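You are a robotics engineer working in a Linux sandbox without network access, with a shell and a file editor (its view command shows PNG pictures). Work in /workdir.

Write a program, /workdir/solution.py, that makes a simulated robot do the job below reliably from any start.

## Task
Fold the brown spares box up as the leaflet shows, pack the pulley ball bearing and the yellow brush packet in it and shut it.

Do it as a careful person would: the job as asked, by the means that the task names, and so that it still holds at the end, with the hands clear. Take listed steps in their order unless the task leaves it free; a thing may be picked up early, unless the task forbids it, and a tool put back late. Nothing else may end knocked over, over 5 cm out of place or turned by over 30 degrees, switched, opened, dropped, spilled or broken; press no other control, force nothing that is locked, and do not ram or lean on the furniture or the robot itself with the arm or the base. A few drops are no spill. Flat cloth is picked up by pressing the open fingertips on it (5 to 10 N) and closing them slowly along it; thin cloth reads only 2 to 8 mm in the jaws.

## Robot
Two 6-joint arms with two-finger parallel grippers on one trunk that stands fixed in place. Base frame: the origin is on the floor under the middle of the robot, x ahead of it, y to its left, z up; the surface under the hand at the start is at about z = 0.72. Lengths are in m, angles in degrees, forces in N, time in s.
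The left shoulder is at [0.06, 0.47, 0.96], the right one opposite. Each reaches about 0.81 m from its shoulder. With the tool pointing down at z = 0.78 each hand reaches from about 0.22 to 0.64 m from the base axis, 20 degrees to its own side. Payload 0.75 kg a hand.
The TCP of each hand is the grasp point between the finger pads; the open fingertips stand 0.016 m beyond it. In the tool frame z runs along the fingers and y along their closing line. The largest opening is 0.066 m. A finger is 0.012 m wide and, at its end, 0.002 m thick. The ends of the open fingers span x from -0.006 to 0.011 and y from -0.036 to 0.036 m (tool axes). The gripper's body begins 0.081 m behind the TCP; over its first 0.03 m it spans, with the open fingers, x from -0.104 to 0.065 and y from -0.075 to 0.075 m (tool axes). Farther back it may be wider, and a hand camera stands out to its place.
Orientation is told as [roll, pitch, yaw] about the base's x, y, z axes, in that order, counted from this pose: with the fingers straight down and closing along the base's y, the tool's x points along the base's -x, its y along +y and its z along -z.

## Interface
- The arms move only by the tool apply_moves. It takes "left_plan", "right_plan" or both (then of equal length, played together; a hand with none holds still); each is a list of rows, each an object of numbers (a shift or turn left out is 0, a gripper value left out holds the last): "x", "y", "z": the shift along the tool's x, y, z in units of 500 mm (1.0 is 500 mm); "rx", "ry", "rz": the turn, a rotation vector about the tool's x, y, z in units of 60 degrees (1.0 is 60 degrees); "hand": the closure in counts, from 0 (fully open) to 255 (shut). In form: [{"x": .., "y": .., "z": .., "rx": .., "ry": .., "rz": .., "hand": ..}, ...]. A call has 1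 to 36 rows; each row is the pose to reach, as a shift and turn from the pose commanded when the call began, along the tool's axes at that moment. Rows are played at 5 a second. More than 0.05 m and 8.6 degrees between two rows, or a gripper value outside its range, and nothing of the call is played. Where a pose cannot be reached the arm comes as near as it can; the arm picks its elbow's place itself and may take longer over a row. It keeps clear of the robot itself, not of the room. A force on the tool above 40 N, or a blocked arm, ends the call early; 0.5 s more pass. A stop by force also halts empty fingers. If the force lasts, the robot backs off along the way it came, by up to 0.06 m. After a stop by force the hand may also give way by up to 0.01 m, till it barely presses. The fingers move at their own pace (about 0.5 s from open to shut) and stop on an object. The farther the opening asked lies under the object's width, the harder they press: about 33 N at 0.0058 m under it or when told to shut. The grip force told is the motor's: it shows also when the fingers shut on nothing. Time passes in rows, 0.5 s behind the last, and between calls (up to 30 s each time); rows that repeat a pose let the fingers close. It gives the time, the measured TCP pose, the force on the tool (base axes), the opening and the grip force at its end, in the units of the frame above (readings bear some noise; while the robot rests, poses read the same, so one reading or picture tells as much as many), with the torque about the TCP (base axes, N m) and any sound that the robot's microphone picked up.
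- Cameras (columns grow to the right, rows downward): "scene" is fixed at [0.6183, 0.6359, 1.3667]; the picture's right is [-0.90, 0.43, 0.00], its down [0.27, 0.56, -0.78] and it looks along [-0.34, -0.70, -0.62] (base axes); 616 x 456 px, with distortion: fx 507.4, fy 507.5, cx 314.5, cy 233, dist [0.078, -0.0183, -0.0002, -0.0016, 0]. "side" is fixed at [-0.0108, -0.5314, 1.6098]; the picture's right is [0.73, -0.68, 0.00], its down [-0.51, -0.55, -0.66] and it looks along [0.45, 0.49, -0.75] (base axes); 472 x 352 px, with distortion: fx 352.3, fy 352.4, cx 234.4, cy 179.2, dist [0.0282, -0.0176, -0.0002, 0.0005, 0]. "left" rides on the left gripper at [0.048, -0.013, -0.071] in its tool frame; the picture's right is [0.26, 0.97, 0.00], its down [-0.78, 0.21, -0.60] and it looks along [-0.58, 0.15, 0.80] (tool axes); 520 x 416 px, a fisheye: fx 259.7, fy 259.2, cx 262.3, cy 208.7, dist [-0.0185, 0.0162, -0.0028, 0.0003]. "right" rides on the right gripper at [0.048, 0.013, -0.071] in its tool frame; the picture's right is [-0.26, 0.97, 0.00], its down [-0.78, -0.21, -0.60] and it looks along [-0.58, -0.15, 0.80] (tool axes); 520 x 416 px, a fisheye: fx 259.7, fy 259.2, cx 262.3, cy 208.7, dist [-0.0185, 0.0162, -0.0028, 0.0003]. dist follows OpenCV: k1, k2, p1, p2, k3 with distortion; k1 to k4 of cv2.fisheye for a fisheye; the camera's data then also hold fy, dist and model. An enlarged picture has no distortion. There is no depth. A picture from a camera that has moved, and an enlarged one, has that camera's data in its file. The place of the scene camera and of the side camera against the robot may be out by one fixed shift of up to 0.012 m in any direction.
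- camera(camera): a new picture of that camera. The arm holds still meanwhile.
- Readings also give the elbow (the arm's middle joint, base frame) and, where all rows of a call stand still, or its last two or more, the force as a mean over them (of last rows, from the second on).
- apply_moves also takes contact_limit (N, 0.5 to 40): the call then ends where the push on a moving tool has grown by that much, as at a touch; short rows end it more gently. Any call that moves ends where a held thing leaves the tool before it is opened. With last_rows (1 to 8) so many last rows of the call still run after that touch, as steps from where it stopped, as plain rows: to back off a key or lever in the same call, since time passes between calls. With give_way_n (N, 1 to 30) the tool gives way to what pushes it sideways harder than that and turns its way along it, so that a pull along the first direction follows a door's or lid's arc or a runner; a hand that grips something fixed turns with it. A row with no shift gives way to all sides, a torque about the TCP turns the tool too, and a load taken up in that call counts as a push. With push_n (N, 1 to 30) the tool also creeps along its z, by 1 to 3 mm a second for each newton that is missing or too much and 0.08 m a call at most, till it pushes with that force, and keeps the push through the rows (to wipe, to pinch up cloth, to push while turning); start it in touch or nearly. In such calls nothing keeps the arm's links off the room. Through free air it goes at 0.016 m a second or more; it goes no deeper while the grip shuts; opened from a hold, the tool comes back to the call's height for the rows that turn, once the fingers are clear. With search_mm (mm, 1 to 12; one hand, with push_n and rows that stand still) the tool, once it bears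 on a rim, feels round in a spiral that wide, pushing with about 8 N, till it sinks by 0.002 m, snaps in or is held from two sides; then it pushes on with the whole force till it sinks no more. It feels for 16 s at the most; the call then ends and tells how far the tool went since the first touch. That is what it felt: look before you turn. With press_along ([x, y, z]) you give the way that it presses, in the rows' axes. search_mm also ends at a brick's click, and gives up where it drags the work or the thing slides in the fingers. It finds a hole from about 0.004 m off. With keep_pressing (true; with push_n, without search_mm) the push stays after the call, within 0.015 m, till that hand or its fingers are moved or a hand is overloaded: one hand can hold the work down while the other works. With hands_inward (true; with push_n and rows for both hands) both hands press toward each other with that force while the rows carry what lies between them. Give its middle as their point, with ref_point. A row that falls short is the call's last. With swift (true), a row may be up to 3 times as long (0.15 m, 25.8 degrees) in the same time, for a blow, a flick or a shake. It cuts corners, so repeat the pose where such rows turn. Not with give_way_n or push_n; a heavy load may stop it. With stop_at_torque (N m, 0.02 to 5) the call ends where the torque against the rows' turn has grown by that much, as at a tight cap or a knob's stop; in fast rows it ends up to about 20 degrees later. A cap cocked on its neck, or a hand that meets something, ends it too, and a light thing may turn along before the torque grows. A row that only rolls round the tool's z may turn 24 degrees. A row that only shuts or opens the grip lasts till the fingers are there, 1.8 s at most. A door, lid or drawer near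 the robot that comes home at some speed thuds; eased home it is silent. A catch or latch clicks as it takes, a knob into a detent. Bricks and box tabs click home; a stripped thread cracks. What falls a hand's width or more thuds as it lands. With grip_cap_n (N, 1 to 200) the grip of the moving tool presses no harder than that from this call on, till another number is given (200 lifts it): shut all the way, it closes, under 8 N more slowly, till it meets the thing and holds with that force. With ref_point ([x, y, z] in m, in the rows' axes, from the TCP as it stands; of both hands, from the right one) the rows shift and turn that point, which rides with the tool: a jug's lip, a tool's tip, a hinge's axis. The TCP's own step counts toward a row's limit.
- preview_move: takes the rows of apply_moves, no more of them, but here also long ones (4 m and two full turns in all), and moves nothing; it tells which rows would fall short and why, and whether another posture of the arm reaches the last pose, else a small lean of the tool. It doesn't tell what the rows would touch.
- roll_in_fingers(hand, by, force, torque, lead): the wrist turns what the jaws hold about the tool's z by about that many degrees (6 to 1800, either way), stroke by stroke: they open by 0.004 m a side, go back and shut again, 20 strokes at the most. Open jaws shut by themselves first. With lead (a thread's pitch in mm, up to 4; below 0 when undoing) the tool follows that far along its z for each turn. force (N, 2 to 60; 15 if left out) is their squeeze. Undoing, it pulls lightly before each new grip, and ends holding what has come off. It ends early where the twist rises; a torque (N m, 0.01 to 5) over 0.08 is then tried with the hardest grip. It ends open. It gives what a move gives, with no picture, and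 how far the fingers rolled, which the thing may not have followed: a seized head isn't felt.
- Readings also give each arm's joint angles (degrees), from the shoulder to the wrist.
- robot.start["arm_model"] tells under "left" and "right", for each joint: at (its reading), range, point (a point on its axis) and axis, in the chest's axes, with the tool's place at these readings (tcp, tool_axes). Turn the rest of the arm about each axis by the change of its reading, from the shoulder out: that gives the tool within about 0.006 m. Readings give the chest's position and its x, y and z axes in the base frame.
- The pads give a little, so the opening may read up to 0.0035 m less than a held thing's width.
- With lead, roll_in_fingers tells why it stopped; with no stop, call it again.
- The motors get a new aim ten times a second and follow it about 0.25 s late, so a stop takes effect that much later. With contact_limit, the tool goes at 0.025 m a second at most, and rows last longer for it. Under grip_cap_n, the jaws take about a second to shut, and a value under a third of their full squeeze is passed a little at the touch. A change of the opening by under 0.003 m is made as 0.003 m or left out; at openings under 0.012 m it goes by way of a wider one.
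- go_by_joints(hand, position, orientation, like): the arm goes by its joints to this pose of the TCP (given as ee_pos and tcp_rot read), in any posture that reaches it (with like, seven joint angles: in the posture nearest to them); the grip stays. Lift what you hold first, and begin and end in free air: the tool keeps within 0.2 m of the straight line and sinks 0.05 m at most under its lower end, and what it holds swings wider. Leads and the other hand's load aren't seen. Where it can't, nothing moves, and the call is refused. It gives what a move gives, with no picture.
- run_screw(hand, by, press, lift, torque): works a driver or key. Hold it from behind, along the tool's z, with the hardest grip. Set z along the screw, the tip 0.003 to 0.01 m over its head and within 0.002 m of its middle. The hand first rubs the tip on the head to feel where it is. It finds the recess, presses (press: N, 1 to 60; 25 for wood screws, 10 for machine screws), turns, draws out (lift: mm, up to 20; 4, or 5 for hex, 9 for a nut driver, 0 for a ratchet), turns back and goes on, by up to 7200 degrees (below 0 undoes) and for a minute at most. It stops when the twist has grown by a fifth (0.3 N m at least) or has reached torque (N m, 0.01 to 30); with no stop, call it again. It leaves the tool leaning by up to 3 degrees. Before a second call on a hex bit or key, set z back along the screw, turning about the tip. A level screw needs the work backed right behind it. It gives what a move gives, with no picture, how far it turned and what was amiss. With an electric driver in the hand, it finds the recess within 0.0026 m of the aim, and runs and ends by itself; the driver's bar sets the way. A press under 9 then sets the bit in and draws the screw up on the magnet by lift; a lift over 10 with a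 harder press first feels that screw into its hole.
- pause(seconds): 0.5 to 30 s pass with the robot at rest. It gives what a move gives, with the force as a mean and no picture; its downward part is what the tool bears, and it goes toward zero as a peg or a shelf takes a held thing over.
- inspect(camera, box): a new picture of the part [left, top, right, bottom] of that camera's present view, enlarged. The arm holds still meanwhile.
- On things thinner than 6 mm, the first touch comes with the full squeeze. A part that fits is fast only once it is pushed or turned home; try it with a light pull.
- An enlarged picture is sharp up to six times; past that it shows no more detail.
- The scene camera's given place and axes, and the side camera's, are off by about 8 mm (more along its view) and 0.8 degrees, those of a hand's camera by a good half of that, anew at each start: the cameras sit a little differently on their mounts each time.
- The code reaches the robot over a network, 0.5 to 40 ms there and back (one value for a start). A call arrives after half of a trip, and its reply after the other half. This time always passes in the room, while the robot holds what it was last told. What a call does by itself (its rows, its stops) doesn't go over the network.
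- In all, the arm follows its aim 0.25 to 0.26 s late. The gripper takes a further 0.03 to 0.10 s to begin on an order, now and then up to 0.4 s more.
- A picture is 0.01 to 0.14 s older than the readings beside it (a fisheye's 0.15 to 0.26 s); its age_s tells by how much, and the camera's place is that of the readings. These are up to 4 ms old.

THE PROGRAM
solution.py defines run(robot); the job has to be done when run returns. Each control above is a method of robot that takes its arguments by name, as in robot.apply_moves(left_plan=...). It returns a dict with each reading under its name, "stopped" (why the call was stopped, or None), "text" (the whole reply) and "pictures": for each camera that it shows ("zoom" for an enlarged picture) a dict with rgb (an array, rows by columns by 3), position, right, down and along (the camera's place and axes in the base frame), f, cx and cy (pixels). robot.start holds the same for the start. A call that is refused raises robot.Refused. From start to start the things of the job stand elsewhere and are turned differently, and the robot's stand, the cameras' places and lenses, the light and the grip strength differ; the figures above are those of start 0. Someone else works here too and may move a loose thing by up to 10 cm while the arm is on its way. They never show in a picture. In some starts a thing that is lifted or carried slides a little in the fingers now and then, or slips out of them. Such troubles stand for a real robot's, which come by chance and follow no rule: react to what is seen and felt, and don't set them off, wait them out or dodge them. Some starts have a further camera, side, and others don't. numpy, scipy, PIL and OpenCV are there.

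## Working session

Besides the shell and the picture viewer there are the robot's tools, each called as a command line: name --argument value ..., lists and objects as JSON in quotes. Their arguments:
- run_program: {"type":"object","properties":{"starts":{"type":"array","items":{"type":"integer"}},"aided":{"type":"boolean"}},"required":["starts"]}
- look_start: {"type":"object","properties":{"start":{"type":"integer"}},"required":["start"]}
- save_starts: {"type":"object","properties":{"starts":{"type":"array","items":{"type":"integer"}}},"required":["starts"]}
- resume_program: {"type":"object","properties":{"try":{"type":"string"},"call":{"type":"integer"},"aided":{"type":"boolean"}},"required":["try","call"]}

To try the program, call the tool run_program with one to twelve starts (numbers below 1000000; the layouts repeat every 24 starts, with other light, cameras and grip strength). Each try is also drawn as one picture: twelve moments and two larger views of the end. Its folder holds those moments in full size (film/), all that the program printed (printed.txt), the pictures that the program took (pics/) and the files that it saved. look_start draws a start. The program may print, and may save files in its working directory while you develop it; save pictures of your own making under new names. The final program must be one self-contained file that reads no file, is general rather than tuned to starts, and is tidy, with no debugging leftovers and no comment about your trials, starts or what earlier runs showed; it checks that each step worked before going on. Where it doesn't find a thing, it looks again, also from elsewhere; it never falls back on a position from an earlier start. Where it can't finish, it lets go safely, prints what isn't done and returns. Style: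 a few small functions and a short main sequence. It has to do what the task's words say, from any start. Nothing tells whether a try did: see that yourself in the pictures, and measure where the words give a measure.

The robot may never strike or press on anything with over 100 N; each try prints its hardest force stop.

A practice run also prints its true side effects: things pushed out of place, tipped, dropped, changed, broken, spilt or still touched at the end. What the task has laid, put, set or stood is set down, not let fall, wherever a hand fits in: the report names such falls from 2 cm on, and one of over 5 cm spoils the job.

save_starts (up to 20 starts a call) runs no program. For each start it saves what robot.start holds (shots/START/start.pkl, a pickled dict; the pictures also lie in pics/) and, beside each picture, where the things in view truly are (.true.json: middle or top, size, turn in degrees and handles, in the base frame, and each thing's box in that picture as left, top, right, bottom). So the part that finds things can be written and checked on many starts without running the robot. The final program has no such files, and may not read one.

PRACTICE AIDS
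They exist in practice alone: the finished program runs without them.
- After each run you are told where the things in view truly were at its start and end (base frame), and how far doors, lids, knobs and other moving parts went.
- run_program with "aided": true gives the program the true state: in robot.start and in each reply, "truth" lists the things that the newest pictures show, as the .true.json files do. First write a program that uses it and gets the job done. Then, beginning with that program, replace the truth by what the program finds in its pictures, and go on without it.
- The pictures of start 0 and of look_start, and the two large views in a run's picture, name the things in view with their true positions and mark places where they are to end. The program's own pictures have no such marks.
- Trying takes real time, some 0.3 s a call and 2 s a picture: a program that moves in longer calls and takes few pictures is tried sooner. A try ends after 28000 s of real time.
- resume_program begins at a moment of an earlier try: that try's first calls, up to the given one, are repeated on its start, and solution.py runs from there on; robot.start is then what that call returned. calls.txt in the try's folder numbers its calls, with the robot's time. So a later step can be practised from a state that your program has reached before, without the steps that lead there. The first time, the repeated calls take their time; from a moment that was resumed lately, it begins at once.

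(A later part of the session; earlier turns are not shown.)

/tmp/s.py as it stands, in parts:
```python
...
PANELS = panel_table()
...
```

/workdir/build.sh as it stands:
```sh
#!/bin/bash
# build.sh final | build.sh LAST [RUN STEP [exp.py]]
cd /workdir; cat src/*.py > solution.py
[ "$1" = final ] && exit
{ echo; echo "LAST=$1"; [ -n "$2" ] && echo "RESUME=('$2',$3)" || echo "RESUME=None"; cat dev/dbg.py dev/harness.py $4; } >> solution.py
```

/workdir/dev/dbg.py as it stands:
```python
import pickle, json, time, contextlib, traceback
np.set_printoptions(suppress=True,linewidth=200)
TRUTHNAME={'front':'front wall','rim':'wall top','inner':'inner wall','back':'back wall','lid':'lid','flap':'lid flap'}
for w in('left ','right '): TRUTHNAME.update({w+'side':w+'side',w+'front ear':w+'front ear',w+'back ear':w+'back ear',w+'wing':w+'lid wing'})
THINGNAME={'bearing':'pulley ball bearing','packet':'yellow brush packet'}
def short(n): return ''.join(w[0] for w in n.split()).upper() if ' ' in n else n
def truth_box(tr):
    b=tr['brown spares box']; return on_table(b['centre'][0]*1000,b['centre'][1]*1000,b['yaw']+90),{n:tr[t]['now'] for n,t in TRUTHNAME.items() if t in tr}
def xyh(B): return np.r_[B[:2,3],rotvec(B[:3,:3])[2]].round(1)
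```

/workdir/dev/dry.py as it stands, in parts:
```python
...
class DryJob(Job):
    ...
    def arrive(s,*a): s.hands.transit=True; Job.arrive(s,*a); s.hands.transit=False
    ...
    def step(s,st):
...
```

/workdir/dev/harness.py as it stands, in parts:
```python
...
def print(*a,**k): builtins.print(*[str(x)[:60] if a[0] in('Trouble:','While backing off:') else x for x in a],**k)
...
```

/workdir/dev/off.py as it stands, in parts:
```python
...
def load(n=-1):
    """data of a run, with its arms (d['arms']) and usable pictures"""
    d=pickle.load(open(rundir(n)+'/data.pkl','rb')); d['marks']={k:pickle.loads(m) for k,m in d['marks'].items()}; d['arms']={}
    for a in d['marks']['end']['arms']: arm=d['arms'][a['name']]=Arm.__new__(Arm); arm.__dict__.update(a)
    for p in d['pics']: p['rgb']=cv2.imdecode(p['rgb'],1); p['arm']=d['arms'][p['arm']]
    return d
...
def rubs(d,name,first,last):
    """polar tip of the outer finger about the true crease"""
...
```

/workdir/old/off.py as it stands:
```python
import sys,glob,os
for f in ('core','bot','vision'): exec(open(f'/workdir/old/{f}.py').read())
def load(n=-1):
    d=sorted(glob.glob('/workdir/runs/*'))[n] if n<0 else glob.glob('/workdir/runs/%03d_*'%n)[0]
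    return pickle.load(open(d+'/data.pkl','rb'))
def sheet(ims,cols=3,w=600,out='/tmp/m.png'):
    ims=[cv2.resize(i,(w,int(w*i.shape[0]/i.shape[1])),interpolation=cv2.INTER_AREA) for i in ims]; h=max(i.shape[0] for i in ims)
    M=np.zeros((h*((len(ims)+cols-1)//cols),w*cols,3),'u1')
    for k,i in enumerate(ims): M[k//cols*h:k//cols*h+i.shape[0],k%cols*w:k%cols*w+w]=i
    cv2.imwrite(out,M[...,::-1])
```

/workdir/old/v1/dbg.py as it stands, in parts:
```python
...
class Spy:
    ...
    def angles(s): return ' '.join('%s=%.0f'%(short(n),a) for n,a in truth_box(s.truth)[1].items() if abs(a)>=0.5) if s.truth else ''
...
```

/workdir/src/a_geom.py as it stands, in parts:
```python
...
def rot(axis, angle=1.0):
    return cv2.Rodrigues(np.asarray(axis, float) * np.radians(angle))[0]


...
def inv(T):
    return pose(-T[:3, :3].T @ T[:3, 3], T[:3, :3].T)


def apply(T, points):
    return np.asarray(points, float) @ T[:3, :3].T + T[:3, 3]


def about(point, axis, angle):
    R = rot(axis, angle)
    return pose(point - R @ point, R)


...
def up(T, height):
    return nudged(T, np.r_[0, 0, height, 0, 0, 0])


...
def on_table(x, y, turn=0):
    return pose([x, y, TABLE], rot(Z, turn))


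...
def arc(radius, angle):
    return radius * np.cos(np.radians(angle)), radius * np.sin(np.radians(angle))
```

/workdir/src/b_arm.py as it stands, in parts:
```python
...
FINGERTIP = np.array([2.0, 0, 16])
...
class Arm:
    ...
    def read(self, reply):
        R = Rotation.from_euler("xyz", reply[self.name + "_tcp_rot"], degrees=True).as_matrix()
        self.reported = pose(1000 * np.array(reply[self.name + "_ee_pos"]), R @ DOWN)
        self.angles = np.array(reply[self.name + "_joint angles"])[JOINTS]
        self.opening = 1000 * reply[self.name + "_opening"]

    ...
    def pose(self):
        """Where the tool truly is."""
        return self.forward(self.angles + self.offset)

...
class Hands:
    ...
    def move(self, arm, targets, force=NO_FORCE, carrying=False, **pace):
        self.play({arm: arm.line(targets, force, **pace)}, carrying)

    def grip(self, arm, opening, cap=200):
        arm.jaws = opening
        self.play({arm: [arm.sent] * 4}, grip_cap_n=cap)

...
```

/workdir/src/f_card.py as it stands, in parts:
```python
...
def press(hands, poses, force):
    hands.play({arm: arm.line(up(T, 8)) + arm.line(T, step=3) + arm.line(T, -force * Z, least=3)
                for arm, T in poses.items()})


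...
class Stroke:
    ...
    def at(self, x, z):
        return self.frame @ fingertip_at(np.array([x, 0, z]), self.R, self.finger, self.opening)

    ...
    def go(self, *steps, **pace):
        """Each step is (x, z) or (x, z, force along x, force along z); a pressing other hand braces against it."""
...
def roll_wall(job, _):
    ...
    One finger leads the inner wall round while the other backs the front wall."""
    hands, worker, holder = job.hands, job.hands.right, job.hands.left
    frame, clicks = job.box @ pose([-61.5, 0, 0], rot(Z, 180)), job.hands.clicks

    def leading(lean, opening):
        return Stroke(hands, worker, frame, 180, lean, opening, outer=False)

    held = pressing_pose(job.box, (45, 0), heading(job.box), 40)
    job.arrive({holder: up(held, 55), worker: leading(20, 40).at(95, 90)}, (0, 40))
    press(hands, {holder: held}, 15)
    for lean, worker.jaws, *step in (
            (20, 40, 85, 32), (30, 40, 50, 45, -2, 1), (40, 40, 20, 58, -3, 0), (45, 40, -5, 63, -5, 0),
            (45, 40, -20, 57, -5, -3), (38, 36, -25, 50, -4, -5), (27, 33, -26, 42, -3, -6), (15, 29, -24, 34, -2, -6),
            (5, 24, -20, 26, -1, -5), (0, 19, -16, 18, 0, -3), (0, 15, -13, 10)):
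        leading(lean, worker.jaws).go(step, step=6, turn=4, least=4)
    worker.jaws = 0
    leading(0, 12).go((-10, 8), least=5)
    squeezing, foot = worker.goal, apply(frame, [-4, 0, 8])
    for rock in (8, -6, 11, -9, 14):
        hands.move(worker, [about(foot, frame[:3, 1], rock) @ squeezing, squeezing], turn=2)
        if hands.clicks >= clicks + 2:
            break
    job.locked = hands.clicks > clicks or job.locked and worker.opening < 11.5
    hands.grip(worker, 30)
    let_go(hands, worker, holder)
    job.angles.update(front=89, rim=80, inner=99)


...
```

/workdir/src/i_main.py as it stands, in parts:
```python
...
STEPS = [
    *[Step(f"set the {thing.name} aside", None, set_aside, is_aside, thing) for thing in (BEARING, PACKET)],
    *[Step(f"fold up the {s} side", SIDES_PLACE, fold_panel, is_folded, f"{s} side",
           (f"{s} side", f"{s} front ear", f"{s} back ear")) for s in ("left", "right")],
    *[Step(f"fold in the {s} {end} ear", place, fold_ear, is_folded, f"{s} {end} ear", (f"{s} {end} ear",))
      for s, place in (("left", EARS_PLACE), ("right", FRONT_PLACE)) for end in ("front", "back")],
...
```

run_program --starts '[3,1,21,14,7,4]' --aided true

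```text
start 3: the program ran to its end; ended at 924 s after 476 calls; force stops 5, the hardest at 41 N; side effects: none; picture: runs/058_start3/film.png
truly, at the start (base frame, m): brown spares box middle [0.324, -0.033, 0.721], turned -92.0 degrees; pulley ball bearing middle [0.393, 0.183, 0.731], turned 169.0 degrees; brown spares box inside top [0.325, -0.033, 0.723], turned -92.0 degrees; yellow brush packet middle [0.416, -0.233, 0.731], turned -55.0 degrees; brown spares box right back ear middle [0.401, -0.136, 0.721], turned to 0.0 degrees (shut 90.0, open 0.0); brown spares box right side middle [0.32, -0.134, 0.721], turned to 0.0 degrees (shut 90.0, open 0.0); brown spares box right lid wing middle [0.48, -0.129, 0.721], turned to 0.0 degrees (shut 90.0, open 0.0); brown spares box left side middle [0.327, 0.068, 0.721], turned to 0.0 degrees (shut 90.0, open 0.0); brown spares box right front ear middle [0.238, -0.131, 0.721], turned to -0.0 degrees (shut 90.0, open 0.0); brown spares box left back ear middle [0.407, 0.065, 0.721], turned to 0.0 degrees (shut 90.0, open 0.0); brown spares box back wall middle [0.405, -0.035, 0.721], turned to -0.0 degrees (shut 90.0, open 0.0); brown spares box left front ear middle [0.244, 0.071, 0.721], turned to -0.0 degrees (shut 90.0, open 0.0); brown spares box lid middle [0.481, -0.038, 0.721], turned to -0.0 degrees (shut 90.0, open 0.0); brown spares box left lid wing middle [0.486, 0.053, 0.721], turned to 0.0 degrees (shut 90.0, open 0.0); brown spares box front wall middle [0.242, -0.03, 0.721], turned to -0.0 degrees (shut 90.0, open 0.0); brown spares box wall top middle [0.219, -0.03, 0.721], turned to -0.0 degrees (shut 90.0, open 0.0)
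truly, at the end (base frame, m): brown spares box middle [0.335, 0.027, 0.721], turned 1.0 degrees; pulley ball bearing middle [0.455, 0.359, 0.731], turned 169.0 degrees; brown spares box inside top [0.335, 0.029, 0.723], turned 1.0 degrees; yellow brush packet middle [0.432, -0.28, 0.731], turned -54.0 degrees; brown spares box lid flap middle [0.333, 0.256, 0.722], turned to 0.7 degrees (shut 90.0, open 0.0); brown spares box lid middle [0.334, 0.184, 0.722], turned to 0.0 degrees (shut 90.0, open 0.0); brown spares box right lid wing middle [0.425, 0.188, 0.722], turned to 0.1 degrees (shut 90.0, open 0.0); brown spares box left lid wing middle [0.243, 0.186, 0.722], turned to 0.3 degrees (shut 90.0, open 0.0); leaflet middle [0.635, -0.406, 0.853], turned -93.0 degrees; brown spares box back wall middle [0.335, 0.108, 0.722], turned to 0.1 degrees (shut 90.0, open 0.0); brown spares box right back ear middle [0.396, 0.088, 0.742], turned to 85.7 degrees (shut 90.0, open 0.0); brown spares box wall top middle [0.336, -0.058, 0.756], turned to 31.5 degrees (shut 90.0, open 0.0); brown spares box left back ear middle [0.274, 0.085, 0.742], turned to 88.9 degrees (shut 90.0, open 0.0); brown spares box inner wall middle [0.336, -0.041, 0.768], turned to 69.4 degrees (shut 90.0, open 0.0); brown spares box front wall middle [0.336, -0.046, 0.737], turned to 53.2 degrees (shut 90.0, open 0.0); brown spares box right front ear middle [0.395, -0.031, 0.743], turned to 89.8 degrees (shut 90.0, open 0.0)
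truly, parts that move: brown spares box right back ear turns from 90 (shut) to 0 (open) degrees: 0 at the start, -29.8 to 151.6 on the way, 85.7 at the end; brown spares box right side turns from 90 (shut) to 0 (open) degrees: 0 at the start, -0.1 to 146.9 on the way, 85.6 at the end; brown spares box right lid wing turns from 90 (shut) to 0 (open) degrees: 0 at the start, 0 to 0.1 on the way, 0.1 at the end; brown spares box left side turns from 90 (shut) to 0 (open) degrees: 0 at the start, 0 to 148.4 on the way, 86 at the end; brown spares box right front ear turns from 90 (shut) to 0 (open) degrees: -0 at the start, -29.8 to 150.9 on the way, 89.8 at the end; brown spares box left back ear turns from 90 (shut) to 0 (open) degrees: 0 at the start, -36.4 to 150.3 on the way, 88.9 at the end; brown spares box back wall turns from 90 (shut) to 0 (open) degrees: -0 at the start, -1.1 to 0.9 on the way, 0.1 at the end; brown spares box left front ear turns from 90 (shut) to 0 (open) degrees: -0 at the start, -36.5 to 150 on the way, 89.3 at the end

start 1: the program ran to its end; ended at 1007 s after 520 calls; force stops 5, the hardest at 44 N; side effects: none; picture: runs/058_start1/film.png
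truly, at the start (base frame, m): brown spares box middle [0.364, -0.024, 0.721], turned -83.0 degrees; pulley ball bearing middle [0.324, 0.164, 0.731], turned -160.0 degrees; brown spares box inside top [0.365, -0.024, 0.723], turned -83.0 degrees; yellow brush packet middle [0.423, -0.178, 0.731], turned 115.0 degrees; brown spares box left back ear middle [0.431, 0.086, 0.721], turned to 0.0 degrees (shut 90.0, open 0.0); brown spares box left side middle [0.351, 0.076, 0.721], turned to 0.0 degrees (shut 90.0, open 0.0); brown spares box right front ear middle [0.295, -0.134, 0.721], turned to -0.0 degrees (shut 90.0, open 0.0); brown spares box right side middle [0.376, -0.124, 0.721], turned to 0.0 degrees (shut 90.0, open 0.0); brown spares box left front ear middle [0.269, 0.066, 0.721], turned to -0.0 degrees (shut 90.0, open 0.0); brown spares box left lid wing middle [0.51, 0.087, 0.721], turned to 0.0 degrees (shut 90.0, open 0.0); brown spares box front wall middle [0.283, -0.034, 0.721], turned to -0.0 degrees (shut 90.0, open 0.0); brown spares box wall top middle [0.26, -0.037, 0.721], turned to -0.0 degrees (shut 90.0, open 0.0); brown spares box inner wall middle [0.238, -0.04, 0.721], turned to 0.0 degrees (shut 90.0, open 0.0); brown spares box right back ear middle [0.456, -0.114, 0.721], turned to 0.0 degrees (shut 90.0, open 0.0); brown spares box back wall middle [0.444, -0.014, 0.721], turned to -0.0 degrees (shut 90.0, open 0.0); brown spares box lid middle [0.52, -0.004, 0.721], turned to -0.0 degrees (shut 90.0, open 0.0)
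truly, at the end (base frame, m): brown spares box middle [0.334, -0.011, 0.721], turned -1.0 degrees; pulley ball bearing middle [0.323, 0.375, 0.731], turned -161.0 degrees; brown spares box inside top [0.334, -0.009, 0.723], turned -1.0 degrees; yellow brush packet middle [0.474, -0.257, 0.731], turned 65.0 degrees; brown spares box lid flap middle [0.339, 0.218, 0.722], turned to 0.1 degrees (shut 90.0, open 0.0); brown spares box lid middle [0.337, 0.147, 0.722], turned to -0.4 degrees (shut 90.0, open 0.0); brown spares box right lid wing middle [0.429, 0.147, 0.722], turned to 0.2 degrees (shut 90.0, open 0.0); brown spares box wall top middle [0.333, -0.088, 0.76], turned to 33.2 degrees (shut 90.0, open 0.0); brown spares box left lid wing middle [0.246, 0.151, 0.722], turned to 0.1 degrees (shut 90.0, open 0.0); brown spares box inner wall middle [0.333, -0.069, 0.767], turned to 71.3 degrees (shut 90.0, open 0.0); brown spares box front wall middle [0.333, -0.08, 0.739], turned to 65.3 degrees (shut 90.0, open 0.0); brown spares box right front ear middle [0.392, -0.071, 0.743], turned to 88.2 degrees (shut 90.0, open 0.0); brown spares box left front ear middle [0.274, -0.068, 0.743], turned to 88.2 degrees (shut 90.0, open 0.0); brown spares box back wall middle [0.336, 0.071, 0.722], turned to 0.3 degrees (shut 90.0, open 0.0); brown spares box right back ear middle [0.396, 0.048, 0.743], turned to 86.5 degrees (shut 90.0, open 0.0); brown spares box left back ear middle [0.275, 0.05, 0.743], turned to 86.7 degrees (shut 90.0, open 0.0)
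truly, parts that move: brown spares box left back ear turns from 90 (shut) to 0 (open) degrees: 0 at the start, -22.4 to 150.3 on the way, 86.7 at the end; brown spares box left side turns from 90 (shut) to 0 (open) degrees: 0 at the start, 0 to 143.9 on the way, 85.3 at the end; brown spares box right front ear turns from 90 (shut) to 0 (open) degrees: -0 at the start, -23 to 159.7 on the way, 88.2 at the end; brown spares box right side turns from 90 (shut) to 0 (open) degrees: 0 at the start, -0.1 to 144.1 on the way, 85.4 at the end; brown spares box left front ear turns from 90 (shut) to 0 (open) degrees: -0 at the start, -22.4 to 159.7 on the way, 88.2 at the end; brown spares box left lid wing turns from 90 (shut) to 0 (open) degrees: 0 at the start, 0 to 0.1 on the way, 0.1 at the end; brown spares box front wall turns from 90 (shut) to 0 (open) degrees: -0 at the start, -0.1 to 114.8 on the way, 65.3 at the end; brown spares box wall top turns from 90 (shut) to 0 (open) degrees: -0 at the start, -0 to 63.2 on the way, 33.2 at the end

start 21: the program ran to its end; ended at 931 s after 466 calls; force stops 4, the hardest at 46 N; side effects: none; picture: runs/058_start21/film.png
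truly, at the start (base frame, m): brown spares box middle [0.377, 0.069, 0.721], turned -61.0 degrees; pulley ball bearing middle [0.311, 0.265, 0.731], turned -132.0 degrees; brown spares box inside top [0.379, 0.07, 0.723], turned -61.0 degrees; yellow brush packet middle [0.549, -0.236, 0.731], turned -103.0 degrees; brown spares box left back ear middle [0.399, 0.196, 0.721], turned to 0.0 degrees (shut 90.0, open 0.0); brown spares box left side middle [0.328, 0.158, 0.721], turned to 0.0 degrees (shut 90.0, open 0.0); brown spares box left lid wing middle [0.473, 0.226, 0.721], turned to 0.0 degrees (shut 90.0, open 0.0); brown spares box back wall middle [0.448, 0.108, 0.721], turned to -0.0 degrees (shut 90.0, open 0.0); brown spares box left front ear middle [0.256, 0.118, 0.721], turned to -0.0 degrees (shut 90.0, open 0.0); brown spares box lid middle [0.515, 0.144, 0.721], turned to -0.0 degrees (shut 90.0, open 0.0); brown spares box front wall middle [0.306, 0.03, 0.721], turned to -0.0 degrees (shut 90.0, open 0.0); brown spares box wall top middle [0.286, 0.019, 0.721], turned to -0.0 degrees (shut 90.0, open 0.0); brown spares box lid flap middle [0.578, 0.179, 0.721], turned to 0.0 degrees (shut 90.0, open 0.0); brown spares box right back ear middle [0.496, 0.019, 0.721], turned to 0.0 degrees (shut 90.0, open 0.0); brown spares box inner wall middle [0.266, 0.008, 0.721], turned to 0.0 degrees (shut 90.0, open 0.0); brown spares box right side middle [0.426, -0.02, 0.721], turned to 0.0 degrees (shut 90.0, open 0.0)
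truly, at the end (base frame, m): brown spares box middle [0.341, 0.01, 0.721], turned 0.0 degrees; pulley ball bearing middle [0.309, 0.372, 0.731], turned -136.0 degrees; brown spares box inside top [0.341, 0.011, 0.723], turned 0.0 degrees; yellow brush packet middle [0.549, -0.236, 0.731], turned -103.0 degrees; brown spares box lid flap middle [0.342, 0.239, 0.722], turned to 0.5 degrees (shut 90.0, open 0.0); brown spares box lid middle [0.341, 0.167, 0.722], turned to 0.0 degrees (shut 90.0, open 0.0); brown spares box right lid wing middle [0.433, 0.169, 0.722], turned to 0.1 degrees (shut 90.0, open 0.0); brown spares box left lid wing middle [0.25, 0.17, 0.722], turned to 0.2 degrees (shut 90.0, open 0.0); brown spares box right back ear middle [0.41, 0.07, 0.748], turned to 85.1 degrees (shut 90.0, open 0.0); brown spares box back wall middle [0.341, 0.091, 0.722], turned to 0.0 degrees (shut 90.0, open 0.0); brown spares box wall top middle [0.341, -0.061, 0.763], turned to 2.8 degrees (shut 90.0, open 0.0); brown spares box left back ear middle [0.272, 0.07, 0.748], turned to 85.1 degrees (shut 90.0, open 0.0); brown spares box inner wall middle [0.341, -0.044, 0.772], turned to 81.6 degrees (shut 90.0, open 0.0); brown spares box front wall middle [0.341, -0.056, 0.741], turned to 76.8 degrees (shut 90.0, open 0.0); brown spares box right front ear middle [0.408, -0.045, 0.749], turned to 99.4 degrees (shut 90.0, open 0.0); brown spares box left front ear middle [0.273, -0.044, 0.749], turned to 99.4 degrees (shut 90.0, open 0.0)
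truly, parts that move: brown spares box left back ear turns from 90 (shut) to 0 (open) degrees: 0 at the start, -27.9 to 150.2 on the way, 85.1 at the end; brown spares box left side turns from 90 (shut) to 0 (open) degrees: 0 at the start, 0 to 146.1 on the way, 65.9 at the end; brown spares box left lid wing turns from 90 (shut) to 0 (open) degrees: 0 at the start, 0 to 0.2 on the way, 0.2 at the end; brown spares box back wall turns from 90 (shut) to 0 (open) degrees: -0 at the start, -0.4 to 0.9 on the way, 0 at the end; brown spares box left front ear turns from 90 (shut) to 0 (open) degrees: -0 at the start, -27.9 to 168.1 on the way, 99.4 at the end; brown spares box lid turns from 90 (shut) to 0 (open) degrees: -0 at the start, -0.2 to 0.5 on the way, 0 at the end; brown spares box front wall turns from 90 (shut) to 0 (open) degrees: -0 at the start, -0.1 to 130.3 on the way, 76.8 at the end; brown spares box wall top turns from 90 (shut) to 0 (open) degrees: -0 at the start, -25.8 to 68.7 on the way, 2.8 at the end

start 14: the program ran to its end; ended at 1012 s after 509 calls; force stops 2, the hardest at 40 N; side effects: none; picture: runs/058_start14/film.png
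truly, at the start (base frame, m): brown spares box middle [0.354, -0.036, 0.721], turned -110.0 degrees; pulley ball bearing middle [0.239, 0.162, 0.731], turned 176.0 degrees; brown spares box inside top [0.356, -0.036, 0.723], turned -110.0 degrees; yellow brush packet middle [0.413, -0.212, 0.731], turned 42.0 degrees; brown spares box left front ear middle [0.31, 0.087, 0.721], turned to -0.0 degrees (shut 90.0, open 0.0); brown spares box left side middle [0.388, 0.06, 0.721], turned to 0.0 degrees (shut 90.0, open 0.0); brown spares box front wall middle [0.278, -0.008, 0.721], turned to -0.0 degrees (shut 90.0, open 0.0); brown spares box wall top middle [0.256, -0.001, 0.721], turned to -0.0 degrees (shut 90.0, open 0.0); brown spares box inner wall middle [0.235, 0.007, 0.721], turned to 0.0 degrees (shut 90.0, open 0.0); brown spares box left back ear middle [0.464, 0.032, 0.721], turned to 0.0 degrees (shut 90.0, open 0.0); brown spares box right back ear middle [0.396, -0.158, 0.721], turned to 0.0 degrees (shut 90.0, open 0.0); brown spares box right side middle [0.32, -0.131, 0.721], turned to 0.0 degrees (shut 90.0, open 0.0); brown spares box back wall middle [0.431, -0.063, 0.721], turned to -0.0 degrees (shut 90.0, open 0.0); brown spares box right lid wing middle [0.474, -0.175, 0.721], turned to 0.0 degrees (shut 90.0, open 0.0); brown spares box right front ear middle [0.243, -0.103, 0.721], turned to -0.0 degrees (shut 90.0, open 0.0); brown spares box lid middle [0.502, -0.089, 0.721], turned to -0.0 degrees (shut 90.0, open 0.0)
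truly, at the end (base frame, m): brown spares box middle [0.328, 0.0, 0.722], turned 0.0 degrees; pulley ball bearing middle [0.28, 0.378, 0.731], turned 175.0 degrees; brown spares box inside top [0.328, 0.002, 0.723], turned 0.0 degrees; yellow brush packet middle [0.401, -0.287, 0.731], turned 41.0 degrees; brown spares box lid flap middle [0.329, 0.229, 0.722], turned to 0.9 degrees (shut 90.0, open 0.0); brown spares box lid middle [0.329, 0.158, 0.722], turned to 0.2 degrees (shut 90.0, open 0.0); brown spares box right lid wing middle [0.42, 0.16, 0.722], turned to 0.1 degrees (shut 90.0, open 0.0); brown spares box left lid wing middle [0.237, 0.16, 0.722], turned to 0.0 degrees (shut 90.0, open 0.0); brown spares box wall top middle [0.327, -0.072, 0.762], turned to 38.9 degrees (shut 90.0, open 0.0); brown spares box inner wall middle [0.328, -0.052, 0.764], turned to 71.2 degrees (shut 90.0, open 0.0); brown spares box front wall middle [0.327, -0.067, 0.74], turned to 71.5 degrees (shut 90.0, open 0.0); brown spares box back wall middle [0.328, 0.082, 0.722], turned to -0.2 degrees (shut 90.0, open 0.0); brown spares box right back ear middle [0.389, 0.06, 0.743], turned to 85.7 degrees (shut 90.0, open 0.0); brown spares box right front ear middle [0.387, -0.059, 0.743], turned to 88.9 degrees (shut 90.0, open 0.0); brown spares box left front ear middle [0.268, -0.058, 0.743], turned to 88.9 degrees (shut 90.0, open 0.0); brown spares box left back ear middle [0.267, 0.06, 0.743], turned to 86.3 degrees (shut 90.0, open 0.0)
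truly, parts that move: brown spares box left front ear turns from 90 (shut) to 0 (open) degrees: -0 at the start, -26.2 to 168.9 on the way, 88.9 at the end; brown spares box left side turns from 90 (shut) to 0 (open) degrees: 0 at the start, -0.1 to 145.3 on the way, 84.5 at the end; brown spares box front wall turns from 90 (shut) to 0 (open) degrees: -0 at the start, -0.2 to 121.9 on the way, 71.5 at the end; brown spares box wall top turns from 90 (shut) to 0 (open) degrees: -0 at the start, -0 to 71.8 on the way, 38.9 at the end; brown spares box inner wall turns from 90 (shut) to 0 (open) degrees: 0 at the start, 0 to 119.8 on the way, 71.2 at the end; brown spares box left back ear turns from 90 (shut) to 0 (open) degrees: 0 at the start, -26.2 to 151 on the way, 86.3 at the end; brown spares box right back ear turns from 90 (shut) to 0 (open) degrees: 0 at the start, -27.8 to 150.5 on the way, 85.7 at the end; brown spares box right side turns from 90 (shut) to 0 (open) degrees: 0 at the start, -0.1 to 145.9 on the way, 84.8 at the end

start 7: the program ran to its end; ended at 910 s after 458 calls; force stops 5, the hardest at 40 N; side effects: none; picture: runs/058_start7/film.png
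truly, at the start (base frame, m): brown spares box middle [0.327, -0.017, 0.721], turned -129.0 degrees; pulley ball bearing middle [0.399, 0.208, 0.731], turned 121.0 degrees; brown spares box inside top [0.328, -0.018, 0.723], turned -129.0 degrees; yellow brush packet middle [0.277, -0.275, 0.731], turned 130.0 degrees; brown spares box right lid wing middle [0.394, -0.188, 0.721], turned to 0.0 degrees (shut 90.0, open 0.0); brown spares box lid flap middle [0.505, -0.161, 0.721], turned to -0.0 degrees (shut 90.0, open 0.0); brown spares box right back ear middle [0.327, -0.146, 0.721], turned to 0.0 degrees (shut 90.0, open 0.0); brown spares box lid middle [0.45, -0.116, 0.721], turned to 0.0 degrees (shut 90.0, open 0.0); leaflet middle [0.59, -0.403, 0.853], turned -73.0 degrees; brown spares box left front ear middle [0.326, 0.113, 0.722], turned to 0.0 degrees (shut 90.0, open 0.0); brown spares box back wall middle [0.39, -0.068, 0.721], turned to -0.0 degrees (shut 90.0, open 0.0); brown spares box left side middle [0.391, 0.062, 0.721], turned to 0.0 degrees (shut 90.0, open 0.0); brown spares box front wall middle [0.264, 0.034, 0.722], turned to -0.0 degrees (shut 90.0, open 0.0); brown spares box wall top middle [0.246, 0.048, 0.722], turned to 0.0 degrees (shut 90.0, open 0.0); brown spares box inner wall middle [0.228, 0.062, 0.722], turned to 0.0 degrees (shut 90.0, open 0.0); brown spares box right side middle [0.264, -0.096, 0.721], turned to 0.0 degrees (shut 90.0, open 0.0)
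truly, at the end (base frame, m): brown spares box middle [0.342, 0.021, 0.721], turned 1.0 degrees; pulley ball bearing middle [0.455, 0.365, 0.731], turned 120.0 degrees; brown spares box inside top [0.342, 0.023, 0.723], turned 1.0 degrees; yellow brush packet middle [0.277, -0.275, 0.731], turned 130.0 degrees; brown spares box lid flap middle [0.339, 0.25, 0.722], turned to 0.6 degrees (shut 90.0, open 0.0); leaflet middle [0.59, -0.403, 0.853], turned -73.0 degrees; brown spares box lid middle [0.34, 0.178, 0.722], turned to -0.1 degrees (shut 90.0, open 0.0); brown spares box right lid wing middle [0.431, 0.182, 0.722], turned to 0.3 degrees (shut 90.0, open 0.0); brown spares box left lid wing middle [0.249, 0.18, 0.722], turned to 0.1 degrees (shut 90.0, open 0.0); brown spares box back wall middle [0.341, 0.102, 0.722], turned to 0.1 degrees (shut 90.0, open 0.0); brown spares box right back ear middle [0.406, 0.081, 0.746], turned to 88.2 degrees (shut 90.0, open 0.0); brown spares box wall top middle [0.343, -0.049, 0.763], turned to 28.6 degrees (shut 90.0, open 0.0); brown spares box left back ear middle [0.276, 0.08, 0.746], turned to 86.5 degrees (shut 90.0, open 0.0); brown spares box inner wall middle [0.342, -0.029, 0.767], turned to 70.8 degrees (shut 90.0, open 0.0); brown spares box front wall middle [0.342, -0.045, 0.741], turned to 76.1 degrees (shut 90.0, open 0.0); brown spares box right front ear middle [0.406, -0.033, 0.747], turned to 98.3 degrees (shut 90.0, open 0.0)
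truly, parts that move: brown spares box right lid wing turns from 90 (shut) to 0 (open) degrees: 0 at the start, 0 to 0.4 on the way, 0.3 at the end; brown spares box lid flap turns from 90 (shut) to 0 (open) degrees: -0 at the start, -0 to 0.6 on the way, 0.6 at the end; brown spares box right back ear turns from 90 (shut) to 0 (open) degrees: 0 at the start, -22 to 151.2 on the way, 88.2 at the end; brown spares box lid turns from 90 (shut) to 0 (open) degrees: 0 at the start, -0.2 to 0.4 on the way, -0.1 at the end; brown spares box left front ear turns from 90 (shut) to 0 (open) degrees: 0 at the start, -22.4 to 168.2 on the way, 98.3 at the end; brown spares box back wall turns from 90 (shut) to 0 (open) degrees: -0 at the start, -0.1 to 0.7 on the way, 0.1 at the end; brown spares box left side turns from 90 (shut) to 0 (open) degrees: 0 at the start, 0 to 143.9 on the way, 74.4 at the end; brown spares box front wall turns from 90 (shut) to 0 (open) degrees: -0 at the start, -0.1 to 128.2 on the way, 76.1 at the end

start 4: the program ran to its end; ended at 854 s after 431 calls; force stops 2, the hardest at 40 N; side effects: none; picture: runs/058_start4/film.png
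truly, at the start (base frame, m): brown spares box middle [0.358, 0.149, 0.721], turned -62.0 degrees; pulley ball bearing middle [0.574, 0.334, 0.731], turned 160.0 degrees; brown spares box inside top [0.36, 0.15, 0.723], turned -62.0 degrees; yellow brush packet middle [0.333, -0.031, 0.731], turned 5.0 degrees; brown spares box left lid wing middle [0.457, 0.304, 0.721], turned to 0.0 degrees (shut 90.0, open 0.0); brown spares box left back ear middle [0.383, 0.276, 0.721], turned to 0.0 degrees (shut 90.0, open 0.0); brown spares box lid middle [0.497, 0.223, 0.721], turned to -0.0 degrees (shut 90.0, open 0.0); brown spares box left side middle [0.311, 0.239, 0.721], turned to 0.0 degrees (shut 90.0, open 0.0); brown spares box lid flap middle [0.561, 0.256, 0.721], turned to 0.0 degrees (shut 90.0, open 0.0); brown spares box back wall middle [0.43, 0.187, 0.721], turned to -0.0 degrees (shut 90.0, open 0.0); brown spares box right front ear middle [0.332, 0.022, 0.721], turned to -0.0 degrees (shut 90.0, open 0.0); brown spares box inner wall middle [0.246, 0.091, 0.721], turned to -0.0 degrees (shut 90.0, open 0.0); brown spares box wall top middle [0.266, 0.101, 0.721], turned to -0.0 degrees (shut 90.0, open 0.0); brown spares box front wall middle [0.286, 0.112, 0.721], turned to -0.0 degrees (shut 90.0, open 0.0); brown spares box right side middle [0.405, 0.06, 0.721], turned to 0.0 degrees (shut 90.0, open 0.0); brown spares box right lid wing middle [0.542, 0.143, 0.721], turned to 0.0 degrees (shut 90.0, open 0.0)
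truly, at the end (base frame, m): brown spares box middle [0.344, 0.001, 0.722], turned 1.0 degrees; pulley ball bearing middle [0.558, 0.432, 0.731], turned 160.0 degrees; brown spares box inside top [0.344, 0.003, 0.723], turned 1.0 degrees; yellow brush packet middle [0.307, -0.282, 0.731], turned 5.0 degrees; brown spares box lid flap middle [0.342, 0.23, 0.722], turned to 0.4 degrees (shut 90.0, open 0.0); brown spares box lid middle [0.342, 0.158, 0.722], turned to -0.2 degrees (shut 90.0, open 0.0); brown spares box right lid wing middle [0.434, 0.162, 0.722], turned to 0.3 degrees (shut 90.0, open 0.0); brown spares box left lid wing middle [0.251, 0.16, 0.722], turned to 0.1 degrees (shut 90.0, open 0.0); brown spares box back wall middle [0.343, 0.082, 0.722], turned to 0.1 degrees (shut 90.0, open 0.0); brown spares box right back ear middle [0.432, 0.062, 0.75], turned to 85.9 degrees (shut 90.0, open 0.0); brown spares box left back ear middle [0.255, 0.059, 0.75], turned to 89.1 degrees (shut 90.0, open 0.0); brown spares box front wall middle [0.344, -0.049, 0.737], turned to 127.3 degrees (shut 90.0, open 0.0); brown spares box wall top middle [0.344, -0.033, 0.753], turned to 41.0 degrees (shut 90.0, open 0.0); brown spares box right front ear middle [0.439, -0.033, 0.738], turned to 160.4 degrees (shut 90.0, open 0.0); brown spares box inner wall middle [0.344, -0.017, 0.74], turned to 59.9 degrees (shut 90.0, open 0.0); brown spares box left front ear middle [0.249, -0.035, 0.738], turned to 160.4 degrees (shut 90.0, open 0.0)
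truly, parts that move: brown spares box left lid wing turns from 90 (shut) to 0 (open) degrees: 0 at the start, 0 to 0.1 on the way, 0.1 at the end; brown spares box left back ear turns from 90 (shut) to 0 (open) degrees: 0 at the start, -28 to 150.4 on the way, 89.1 at the end; brown spares box lid turns from 90 (shut) to 0 (open) degrees: -0 at the start, -0.3 to 0.4 on the way, -0.2 at the end; brown spares box left side turns from 90 (shut) to 0 (open) degrees: 0 at the start, -0.1 to 146 on the way, 27.6 at the end; brown spares box lid flap turns from 90 (shut) to 0 (open) degrees: 0 at the start, -0.1 to 0.5 on the way, 0.4 at the end; brown spares box back wall turns from 90 (shut) to 0 (open) degrees: -0 at the start, -1 to 1.1 on the way, 0.1 at the end; brown spares box right front ear turns from 90 (shut) to 0 (open) degrees: -0 at the start, -27.9 to 166.8 on the way, 160.4 at the end; brown spares box inner wall turns from 90 (shut) to 0 (open) degrees: -0 at the start, -0 to 119.5 on the way, 59.9 at the end
```

```bash
cd /workdir; python dev/summ.py 058
```

```text
== 058_start1 |0@46 |1@59 |2@72 7 27 85 |3@132 6 26 85 |4@183 -8 88 |5@211 87 |6@226 87 |7@253 87 |8@268 4/8/3 40/10/2 |9@301 55/33/4 54/33/4 55/33/71 33/71 64/32/59 64/30/65 65/30/60 65/29/66 66 65/33/71 calls 520 sim 1007 real 1120 c
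    9: * call 311 stopped row 4 (right hand): the force on the tool passed its limit at 40
    9: * call 390 stopped row 4 (right hand): the force on the tool passed its limit at 44
    9: * call 415 stopped row 3 (right hand): the force on the tool passed its limit at 40
    9: * call 440 stopped row 4 (right hand): the force on the tool passed its limit at 41
    9: * call 465 stopped row 4 (right hand): the force on the tool passed its limit at 40
    9: Not done: roll the inner wall in, fold up the flap, fold up the right wing, fold up the left wing, pack the bearing, pack the packet, raise the lid, s
    9: END front=65 rim=33 inner=71 back=0 lid=-0 flap=0 LS=85 LFE=88 LBE=87 LW=0 RS=85 RFE=88 RBE=86 RW=0
== 058_start14 |0@46 |1@59 |2@72 27 86 |3@114 6 27 86 |4@164 85 |5@192 86 |6@207 -12 88 |7@234 86 |8@249 1/7/16 39/7/15 |9@282 52/37/70 52/37/70 53/34/66 67/37/67 72/36/70 72/39/71 72/39/71 39/71 72/39/71 calls 509 sim 1012 real 1078 c
    9: * call 334 stopped row 2 (right hand): the force on the tool passed its limit at 40
    9: * call 390 stopped row 4 (right hand): the force on the tool passed its limit at 40
    9: Not done: roll the inner wall in, fold up the flap, fold up the right wing, fold up the left wing, pack the bearing, pack the packet, raise the lid, s
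    9: END front=72 rim=39 inner=71 back=-0 lid=0 flap=1 LS=84 LFE=89 LBE=86 LW=0 RS=85 RFE=89 RBE=86 RW=0
== 058_start21 |0@46 |1@59 |2@59 6 28 86 |3@119 22 87 |4@151 90 |5@178 85 |6@193 -13 89 |7@220 85 |8@235 4/7/3 40/12/2 |9@267 52/37/70 37/70 53/36/68 53/34/66 34/66 54/30/61 122/44/65 64/4/94 77/3/82 calls 466 sim 932 real 1059 cp
    9: * call 317 stopped row 4 (right hand): the force on the tool passed its limit at 40
    9: * call 336 stopped row 4 (right hand): the force on the tool passed its limit at 40
    9: * call 367 stopped row 4 (right hand): the force on the tool passed its limit at 40
    9: * call 453 stopped row 4 (right hand): the force on the tool passed its limit at 46
    9: Not done: roll the inner wall in, fold up the flap, fold up the right wing, fold up the left wing, pack the bearing, pack the packet, raise the lid, s
    9: END front=77 rim=3 inner=82 back=0 lid=0 flap=0 LS=66 LFE=99 LBE=85 LW=0 RS=66 RFE=99 RBE=85 RW=0
== 058_start3 |0@46 |1@59 |2@72 8 26 88 |3@132 8 27 87 |4@183 89 |5@211 90 |6@226 90 |7@253 86 |8@268 0/4/28 34/4/27 |9@301 52/32/74 52/32/73 53/31/70 53/26/63 26/63 53/33/74 53/33/73 53/32/69 calls 476 sim 924 real 957 cpu
    9: * call 342 stopped row 4 (right hand): the force on the tool passed its limit at 40
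    9: * call 361 stopped row 4 (right hand): the force on the tool passed its limit at 40
    9: * call 380 stopped row 4 (right hand): the force on the tool passed its limit at 40
    9: * call 433 heard thud
    9: * call 444 stopped row 4 (right hand): the force on the tool passed its limit at 41
    9: * call 463 stopped row 4 (right hand): the force on the tool passed its limit at 40
    9: Not done: roll the inner wall in, fold up the flap, fold up the right wing, fold up the left wing, pack the bearing, pack the packet, raise the lid, s
    9: END front=53 rim=32 inner=69 back=0 lid=0 flap=1 LS=86 LFE=89 LBE=89 LW=0 RS=86 RFE=90 RBE=86 RW=0
== 058_start4 |0@46 |1@59 |2@72 8 25 86 |3@133 31 86 |4@165 85 |5@192 90 |6@207 89 |7@234 86 |8@249 1/6/19 37/9/17 |9@282 52/36/70 36/70 53/34/67 53/30/62 30/62 calls 431 sim 854 real 962 cpu
    9: * call 311 heard thud
    9: * call 334 stopped row 4 (right hand): the force on the tool passed its limit at 40
    9: * call 353 stopped row 4 (right hand): the force on the tool passed its limit at 40
    9: Trouble: the box is not to be seen
    9: Trouble: the box is not to be seen
    9: Not done: roll the inner wall in, fold up the flap, fold up the right wing, fold up the left wing, pack the bearing, pack the packet, raise the lid, s
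    9: END front=127 rim=41 inner=60 back=0 lid=-0 flap=0 LS=28 LFE=160 LBE=89 LW=0 RS=28 RFE=160 RBE=86 RW=0
== 058_start7 |0@46 |1@59 |2@59 17 85 |3@102 30 85 |4@134 85 |5@162 87 |6@177 -8 89 |7@204 88 |8@219 2/8/6 40/9/5 |9@251 54/33/10 33/10 55/35/71 71/33/66 76/31/59 76/27/71 76/27/71 27/71 76/29/71 calls 458 sim 910 real 1011 cp
    9: * call 262 stopped row 4 (right hand): the force on the tool passed its limit at 40
    9: * call 357 stopped row 4 (right hand): the force on the tool passed its limit at 40
    9: * call 382 stopped row 4 (right hand): the force on the tool passed its limit at 40
    9: * call 407 stopped row 4 (right hand): the force on the tool passed its limit at 40
    9: * call 445 stopped row 4 (right hand): the force on the tool passed its limit at 40
    9: Not done: roll the inner wall in, fold up the flap, fold up the right wing, fold up the left wing, pack the bearing, pack the packet, raise the lid, s
    9: END front=76 rim=29 inner=71 back=0 lid=-0 flap=1 LS=74 LFE=98 LBE=86 LW=0 RS=74 RFE=98 RBE=88 RW=0
```

```bash
cd /workdir; cat >> dev/off.py <<'E'
def rolltrace(d,first,last):
    R=d['arms']['right']
    for e in d['log']:
        if first<=e['n']<=last and 'left_opening' in e:
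            R.read(e); F=on_table(*e['truth'][0])@pose([-61.5,0,0],rot(Z,180)); a=e['truth'][1]; f,r,i=a['front'],a['rim'],a['inner']
            t=lambda T,k: apply(inv(F)@T,FINGERTIP+k*R.opening/2*Y)[::2].round().astype(int); c=np.add(arc(39.1,f),(0,1.5)); h=c+arc(6.8,f+r)
            print(e['n'],'lead',t(R.pose,1),t(e['goal']['right'][0],1),'trail',t(R.pose,-1),'F',(F[:3,:3].T@e['right_force'])[::2].round().astype(int),'op%.0f'%R.opening,'| %.0f %.0f %.0f ear %.0f'%(f,r,i,a['left front ear']),'hinge',h.round().astype(int),'edge',(h+arc(36.6,f+r+i)).round().astype(int),e['truth'][0].round().astype(int),'t',e['truth'][2],e.get('heard') or '')
E
cat > /tmp/a.py <<'E'
exec(open('/workdir/dev/off.py').read())
for r,a,b in (('058_start1',303,312),('058_start21',270,289)):
    d=load(r); print(r); rolltrace(d,a,b)
E
python /tmp/a.py | sed -E 's/ +/ /g; s/\[ /[/g'
```

```text
058_start1
303 lead [97 87] [93 90] trail [134 74] F [-2 2] op40 | 40 10 2 ear 89 hinge [34 32] edge [57 61] [336 19 90] t 0 
304 lead [84 30] [83 32] trail [121 17] F [7 5] op40 | 40 10 2 ear 89 hinge [34 32] edge [57 61] [337 19 90] t 0 
305 lead [45 46] [48 45] trail [79 26] F [5 4] op40 | 48 11 3 ear 89 hinge [30 36] edge [47 68] [337 19 90] t 0 
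306 lead [15 57] [18 58] trail [46 32] F [7 4] op40 | 71 12 3 ear 89 hinge [14 45] edge [16 82] [337 19 90] t 0 
307 lead [-12 61] [-7 63] trail [16 33] F [9 5] op40 | 91 20 8 ear 97 hinge [-3 47] edge [-21 79] [337 19 90] t 0 
308 lead [-25 53] [-22 57] trail [3 25] F [12 8] op40 | 95 44 13 ear 124 hinge [-9 45] edge [-41 62] [337 19 90] t 0 
309 lead [-29 46] [-27 50] trail [-1 24] F [14 11] op36 | 96 61 13 ear 124 hinge [-10 43] edge [-46 49] [337 19 90] t 0 
310 lead [-30 46] [-28 42] trail [-1 31] F [23 24] op32 | 96 62 15 ear 126 hinge [-10 43] edge [-47 48] [337 19 90] t 0 
311 lead [-29 46] [-25 34] trail [-2 36] F [-2 4] op29 | 96 63 14 ear 126 hinge [-10 43] edge [-46 48] [337 20 90] t 0 
312 lead [-29 46] [-29 46] trail [-2 36] F [1 -2] op29 | 95 63 13 ear 126 hinge [-10 43] edge [-46 48] [337 20 90] t 0 
058_start21
270 lead [81 31] [80 32] trail [118 18] F [4 5] op40 | 40 12 2 ear 90 hinge [34 32] edge [56 62] [339 16 89] t 0 
271 lead [41 45] [45 45] trail [76 25] F [5 3] op40 | 47 14 3 ear 90 hinge [30 36] edge [46 69] [339 16 89] t 0 
272 lead [10 58] [15 58] trail [40 32] F [5 4] op40 | 73 15 3 ear 90 hinge [12 46] edge [12 82] [339 16 89] t 0 
273 lead [-15 63] [-10 63] trail [13 35] F [9 5] op40 | 91 24 7 ear 90 hinge [-3 47] edge [-23 78] [339 16 89] t 0 
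274 lead [-29 56] [-25 57] trail [0 28] F [11 7] op40 | 92 50 12 ear 106 hinge [-6 45] edge [-39 61] [339 16 89] t 0 
275 lead [-33 48] [-30 50] trail [-4 26] F [11 8] op36 | 92 67 13 ear 105 hinge [-7 43] edge [-44 48] [339 16 89] t 0 
276 lead [-33 42] [-31 42] trail [-4 27] F [14 14] op33 | 92 69 23 ear 105 hinge [-7 43] edge [-44 41] [339 16 89] t 0 
277 lead [-32 36] [-29 34] trail [-4 28] F [1 0] op29 | 91 53 62 ear 100 hinge [-6 45] edge [-39 29] [339 16 89] t 0 
278 lead [-31 35] [-29 34] trail [-3 28] F [13 11] op29 | 91 59 55 ear 94 hinge [-6 44] edge [-39 28] [339 16 89] t 0 
279 lead [-28 29] [-25 26] trail [-4 27] F [11 8] op24 | 91 64 68 ear 95 hinge [-7 43] edge [-34 19] [339 16 89] t 0 
280 lead [-22 25] [-20 18] trail [-3 24] F [15 12] op20 | 91 66 84 ear 93 hinge [-7 43] edge [-25 11] [340 17 89] t 0 
281 lead [-19 20] [-17 10] trail [-4 20] F [2 0] op16 | 90 66 98 ear 91 hinge [-6 43] edge [-16 8] [341 17 89] t 0 
282 lead [-20 18] [-17 10] trail [-4 18] F [5 8] op16 | 91 66 99 ear 92 hinge [-7 43] edge [-16 8] [341 17 89] t 0 
283 lead [-13 16] [-12 8] trail [-4 16] F [2 13] op8 | 90 69 112 ear 90 hinge [-7 43] edge [-6 6] [341 17 89] t 0 
284 lead [-11 15] [-11 8] trail [-3 15] F [17 10] op8 | 90 63 116 ear 90 hinge [-6 44] edge [-6 7] [342 18 89] t 0 
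285 lead [-11 15] [-11 8] trail [-3 15] F [-9 -2] op8 | 91 60 119 ear 90 hinge [-6 44] edge [-6 7] [342 18 90] t 0 
286 lead [-11 14] [-11 8] trail [-3 14] F [15 6] op8 | 90 62 118 ear 90 hinge [-6 44] edge [-6 7] [342 18 90] t 0 
287 lead [-12 13] [-11 8] trail [-3 13] F [-12 -4] op8 | 91 60 120 ear 90 hinge [-6 44] edge [-6 7] [342 18 90] t 0 
288 lead [-12 12] [-12 8] trail [-4 12] F [13 3] op8 | 90 63 117 ear 90 hinge [-6 44] edge [-6 7] [342 17 89] t 0 
289 lead [-27 14] [-23 8] trail [4 13] F [3 3] op30 | 87 54 100 ear 89 hinge [-3 45] edge [-21 13] [342 17 89] t 0 
```

```bash
cd /workdir
python - <<'E'
s=open('src/f_card.py').read()
def cut(s,a,b,new): i=s.index(a); j=s.index(b,i); return s[:i]+new+s[j:]
s=cut(s,"    job.arrive({holder: up(held, 55), worker: leading(20, 40)","    job.locked =",'''    job.arrive({holder: up(held, 55), worker: leading(15, 60).at(78, 90)}, (0, 60))
    press(hands, {holder: held}, 15)
    for lean, worker.jaws, *step in (
            (15, 60, 78, 36), (28, 60, 50, 48, -1, 0), (42, 60, 18, 68, -2, 0), (48, 60, -8, 75, -2, 0),
            (48, 55, -22, 66, -2, -2), (36, 47, -30, 55, -1, -3), (24, 43, -31, 43, 0, -4), (10, 36, -28, 33, 0, -4),
            (0, 30, -23, 25, 0, -4), (0, 23, -18, 22, 0, -2)):
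        leading(lean, worker.jaws).go(step, step=6, turn=4, least=4)
    squeeze = leading(0, 9)
    for _ in range(3):
        worker.jaws = 15
        squeeze.go((-8, 23), least=5)
        hands.grip(worker, 0, cap=10)
        squeeze.go((-7.5, 20, 0, -18), (-7.5, 12, 0, -18), (-7.5, 12), least=4)
        hands.grip(worker, 0)
        squeezing, foot = worker.goal, apply(frame, [-4, 0, 12])
        for rock in (8, -6):
            if hands.clicks < clicks + 2:
                hands.move(worker, [about(foot, frame[:3, 1], rock) @ squeezing, squeezing], turn=2)
        if hands.clicks >= clicks + 2:
            break
''')
open('src/f_card.py','w').write(s)
E
cat > /tmp/a.py <<'E'
exec(open('/workdir/dev/dry.py').read())
j=DryJob((335,20,90)); j.angles={n:89 for n in PANELS if 'side' in n or 'ear' in n}; j.angles.update(front=39,rim=10,inner=10)
j.step(STEPS[9])
E
python /tmp/a.py; ./build.sh 9 058_start21 9
cat > dev/rt.py <<'E'
exec(open('/workdir/dev/off.py').read())
import io,re
d=load(sys.argv[4] if len(sys.argv)>4 else -1); f=io.StringIO()
with contextlib.redirect_stdout(f): globals()[sys.argv[1]+'trace'](d,int(sys.argv[2]),int(sys.argv[3]))
print(re.sub(r' +',' ',f.getvalue()).replace('[ ','['))
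E
```

```text
roll the inner wall in       hands=36 platform=70 leaflet=25 limit=22 q4=28 table=18 card=40 transit=36 t=41  
```

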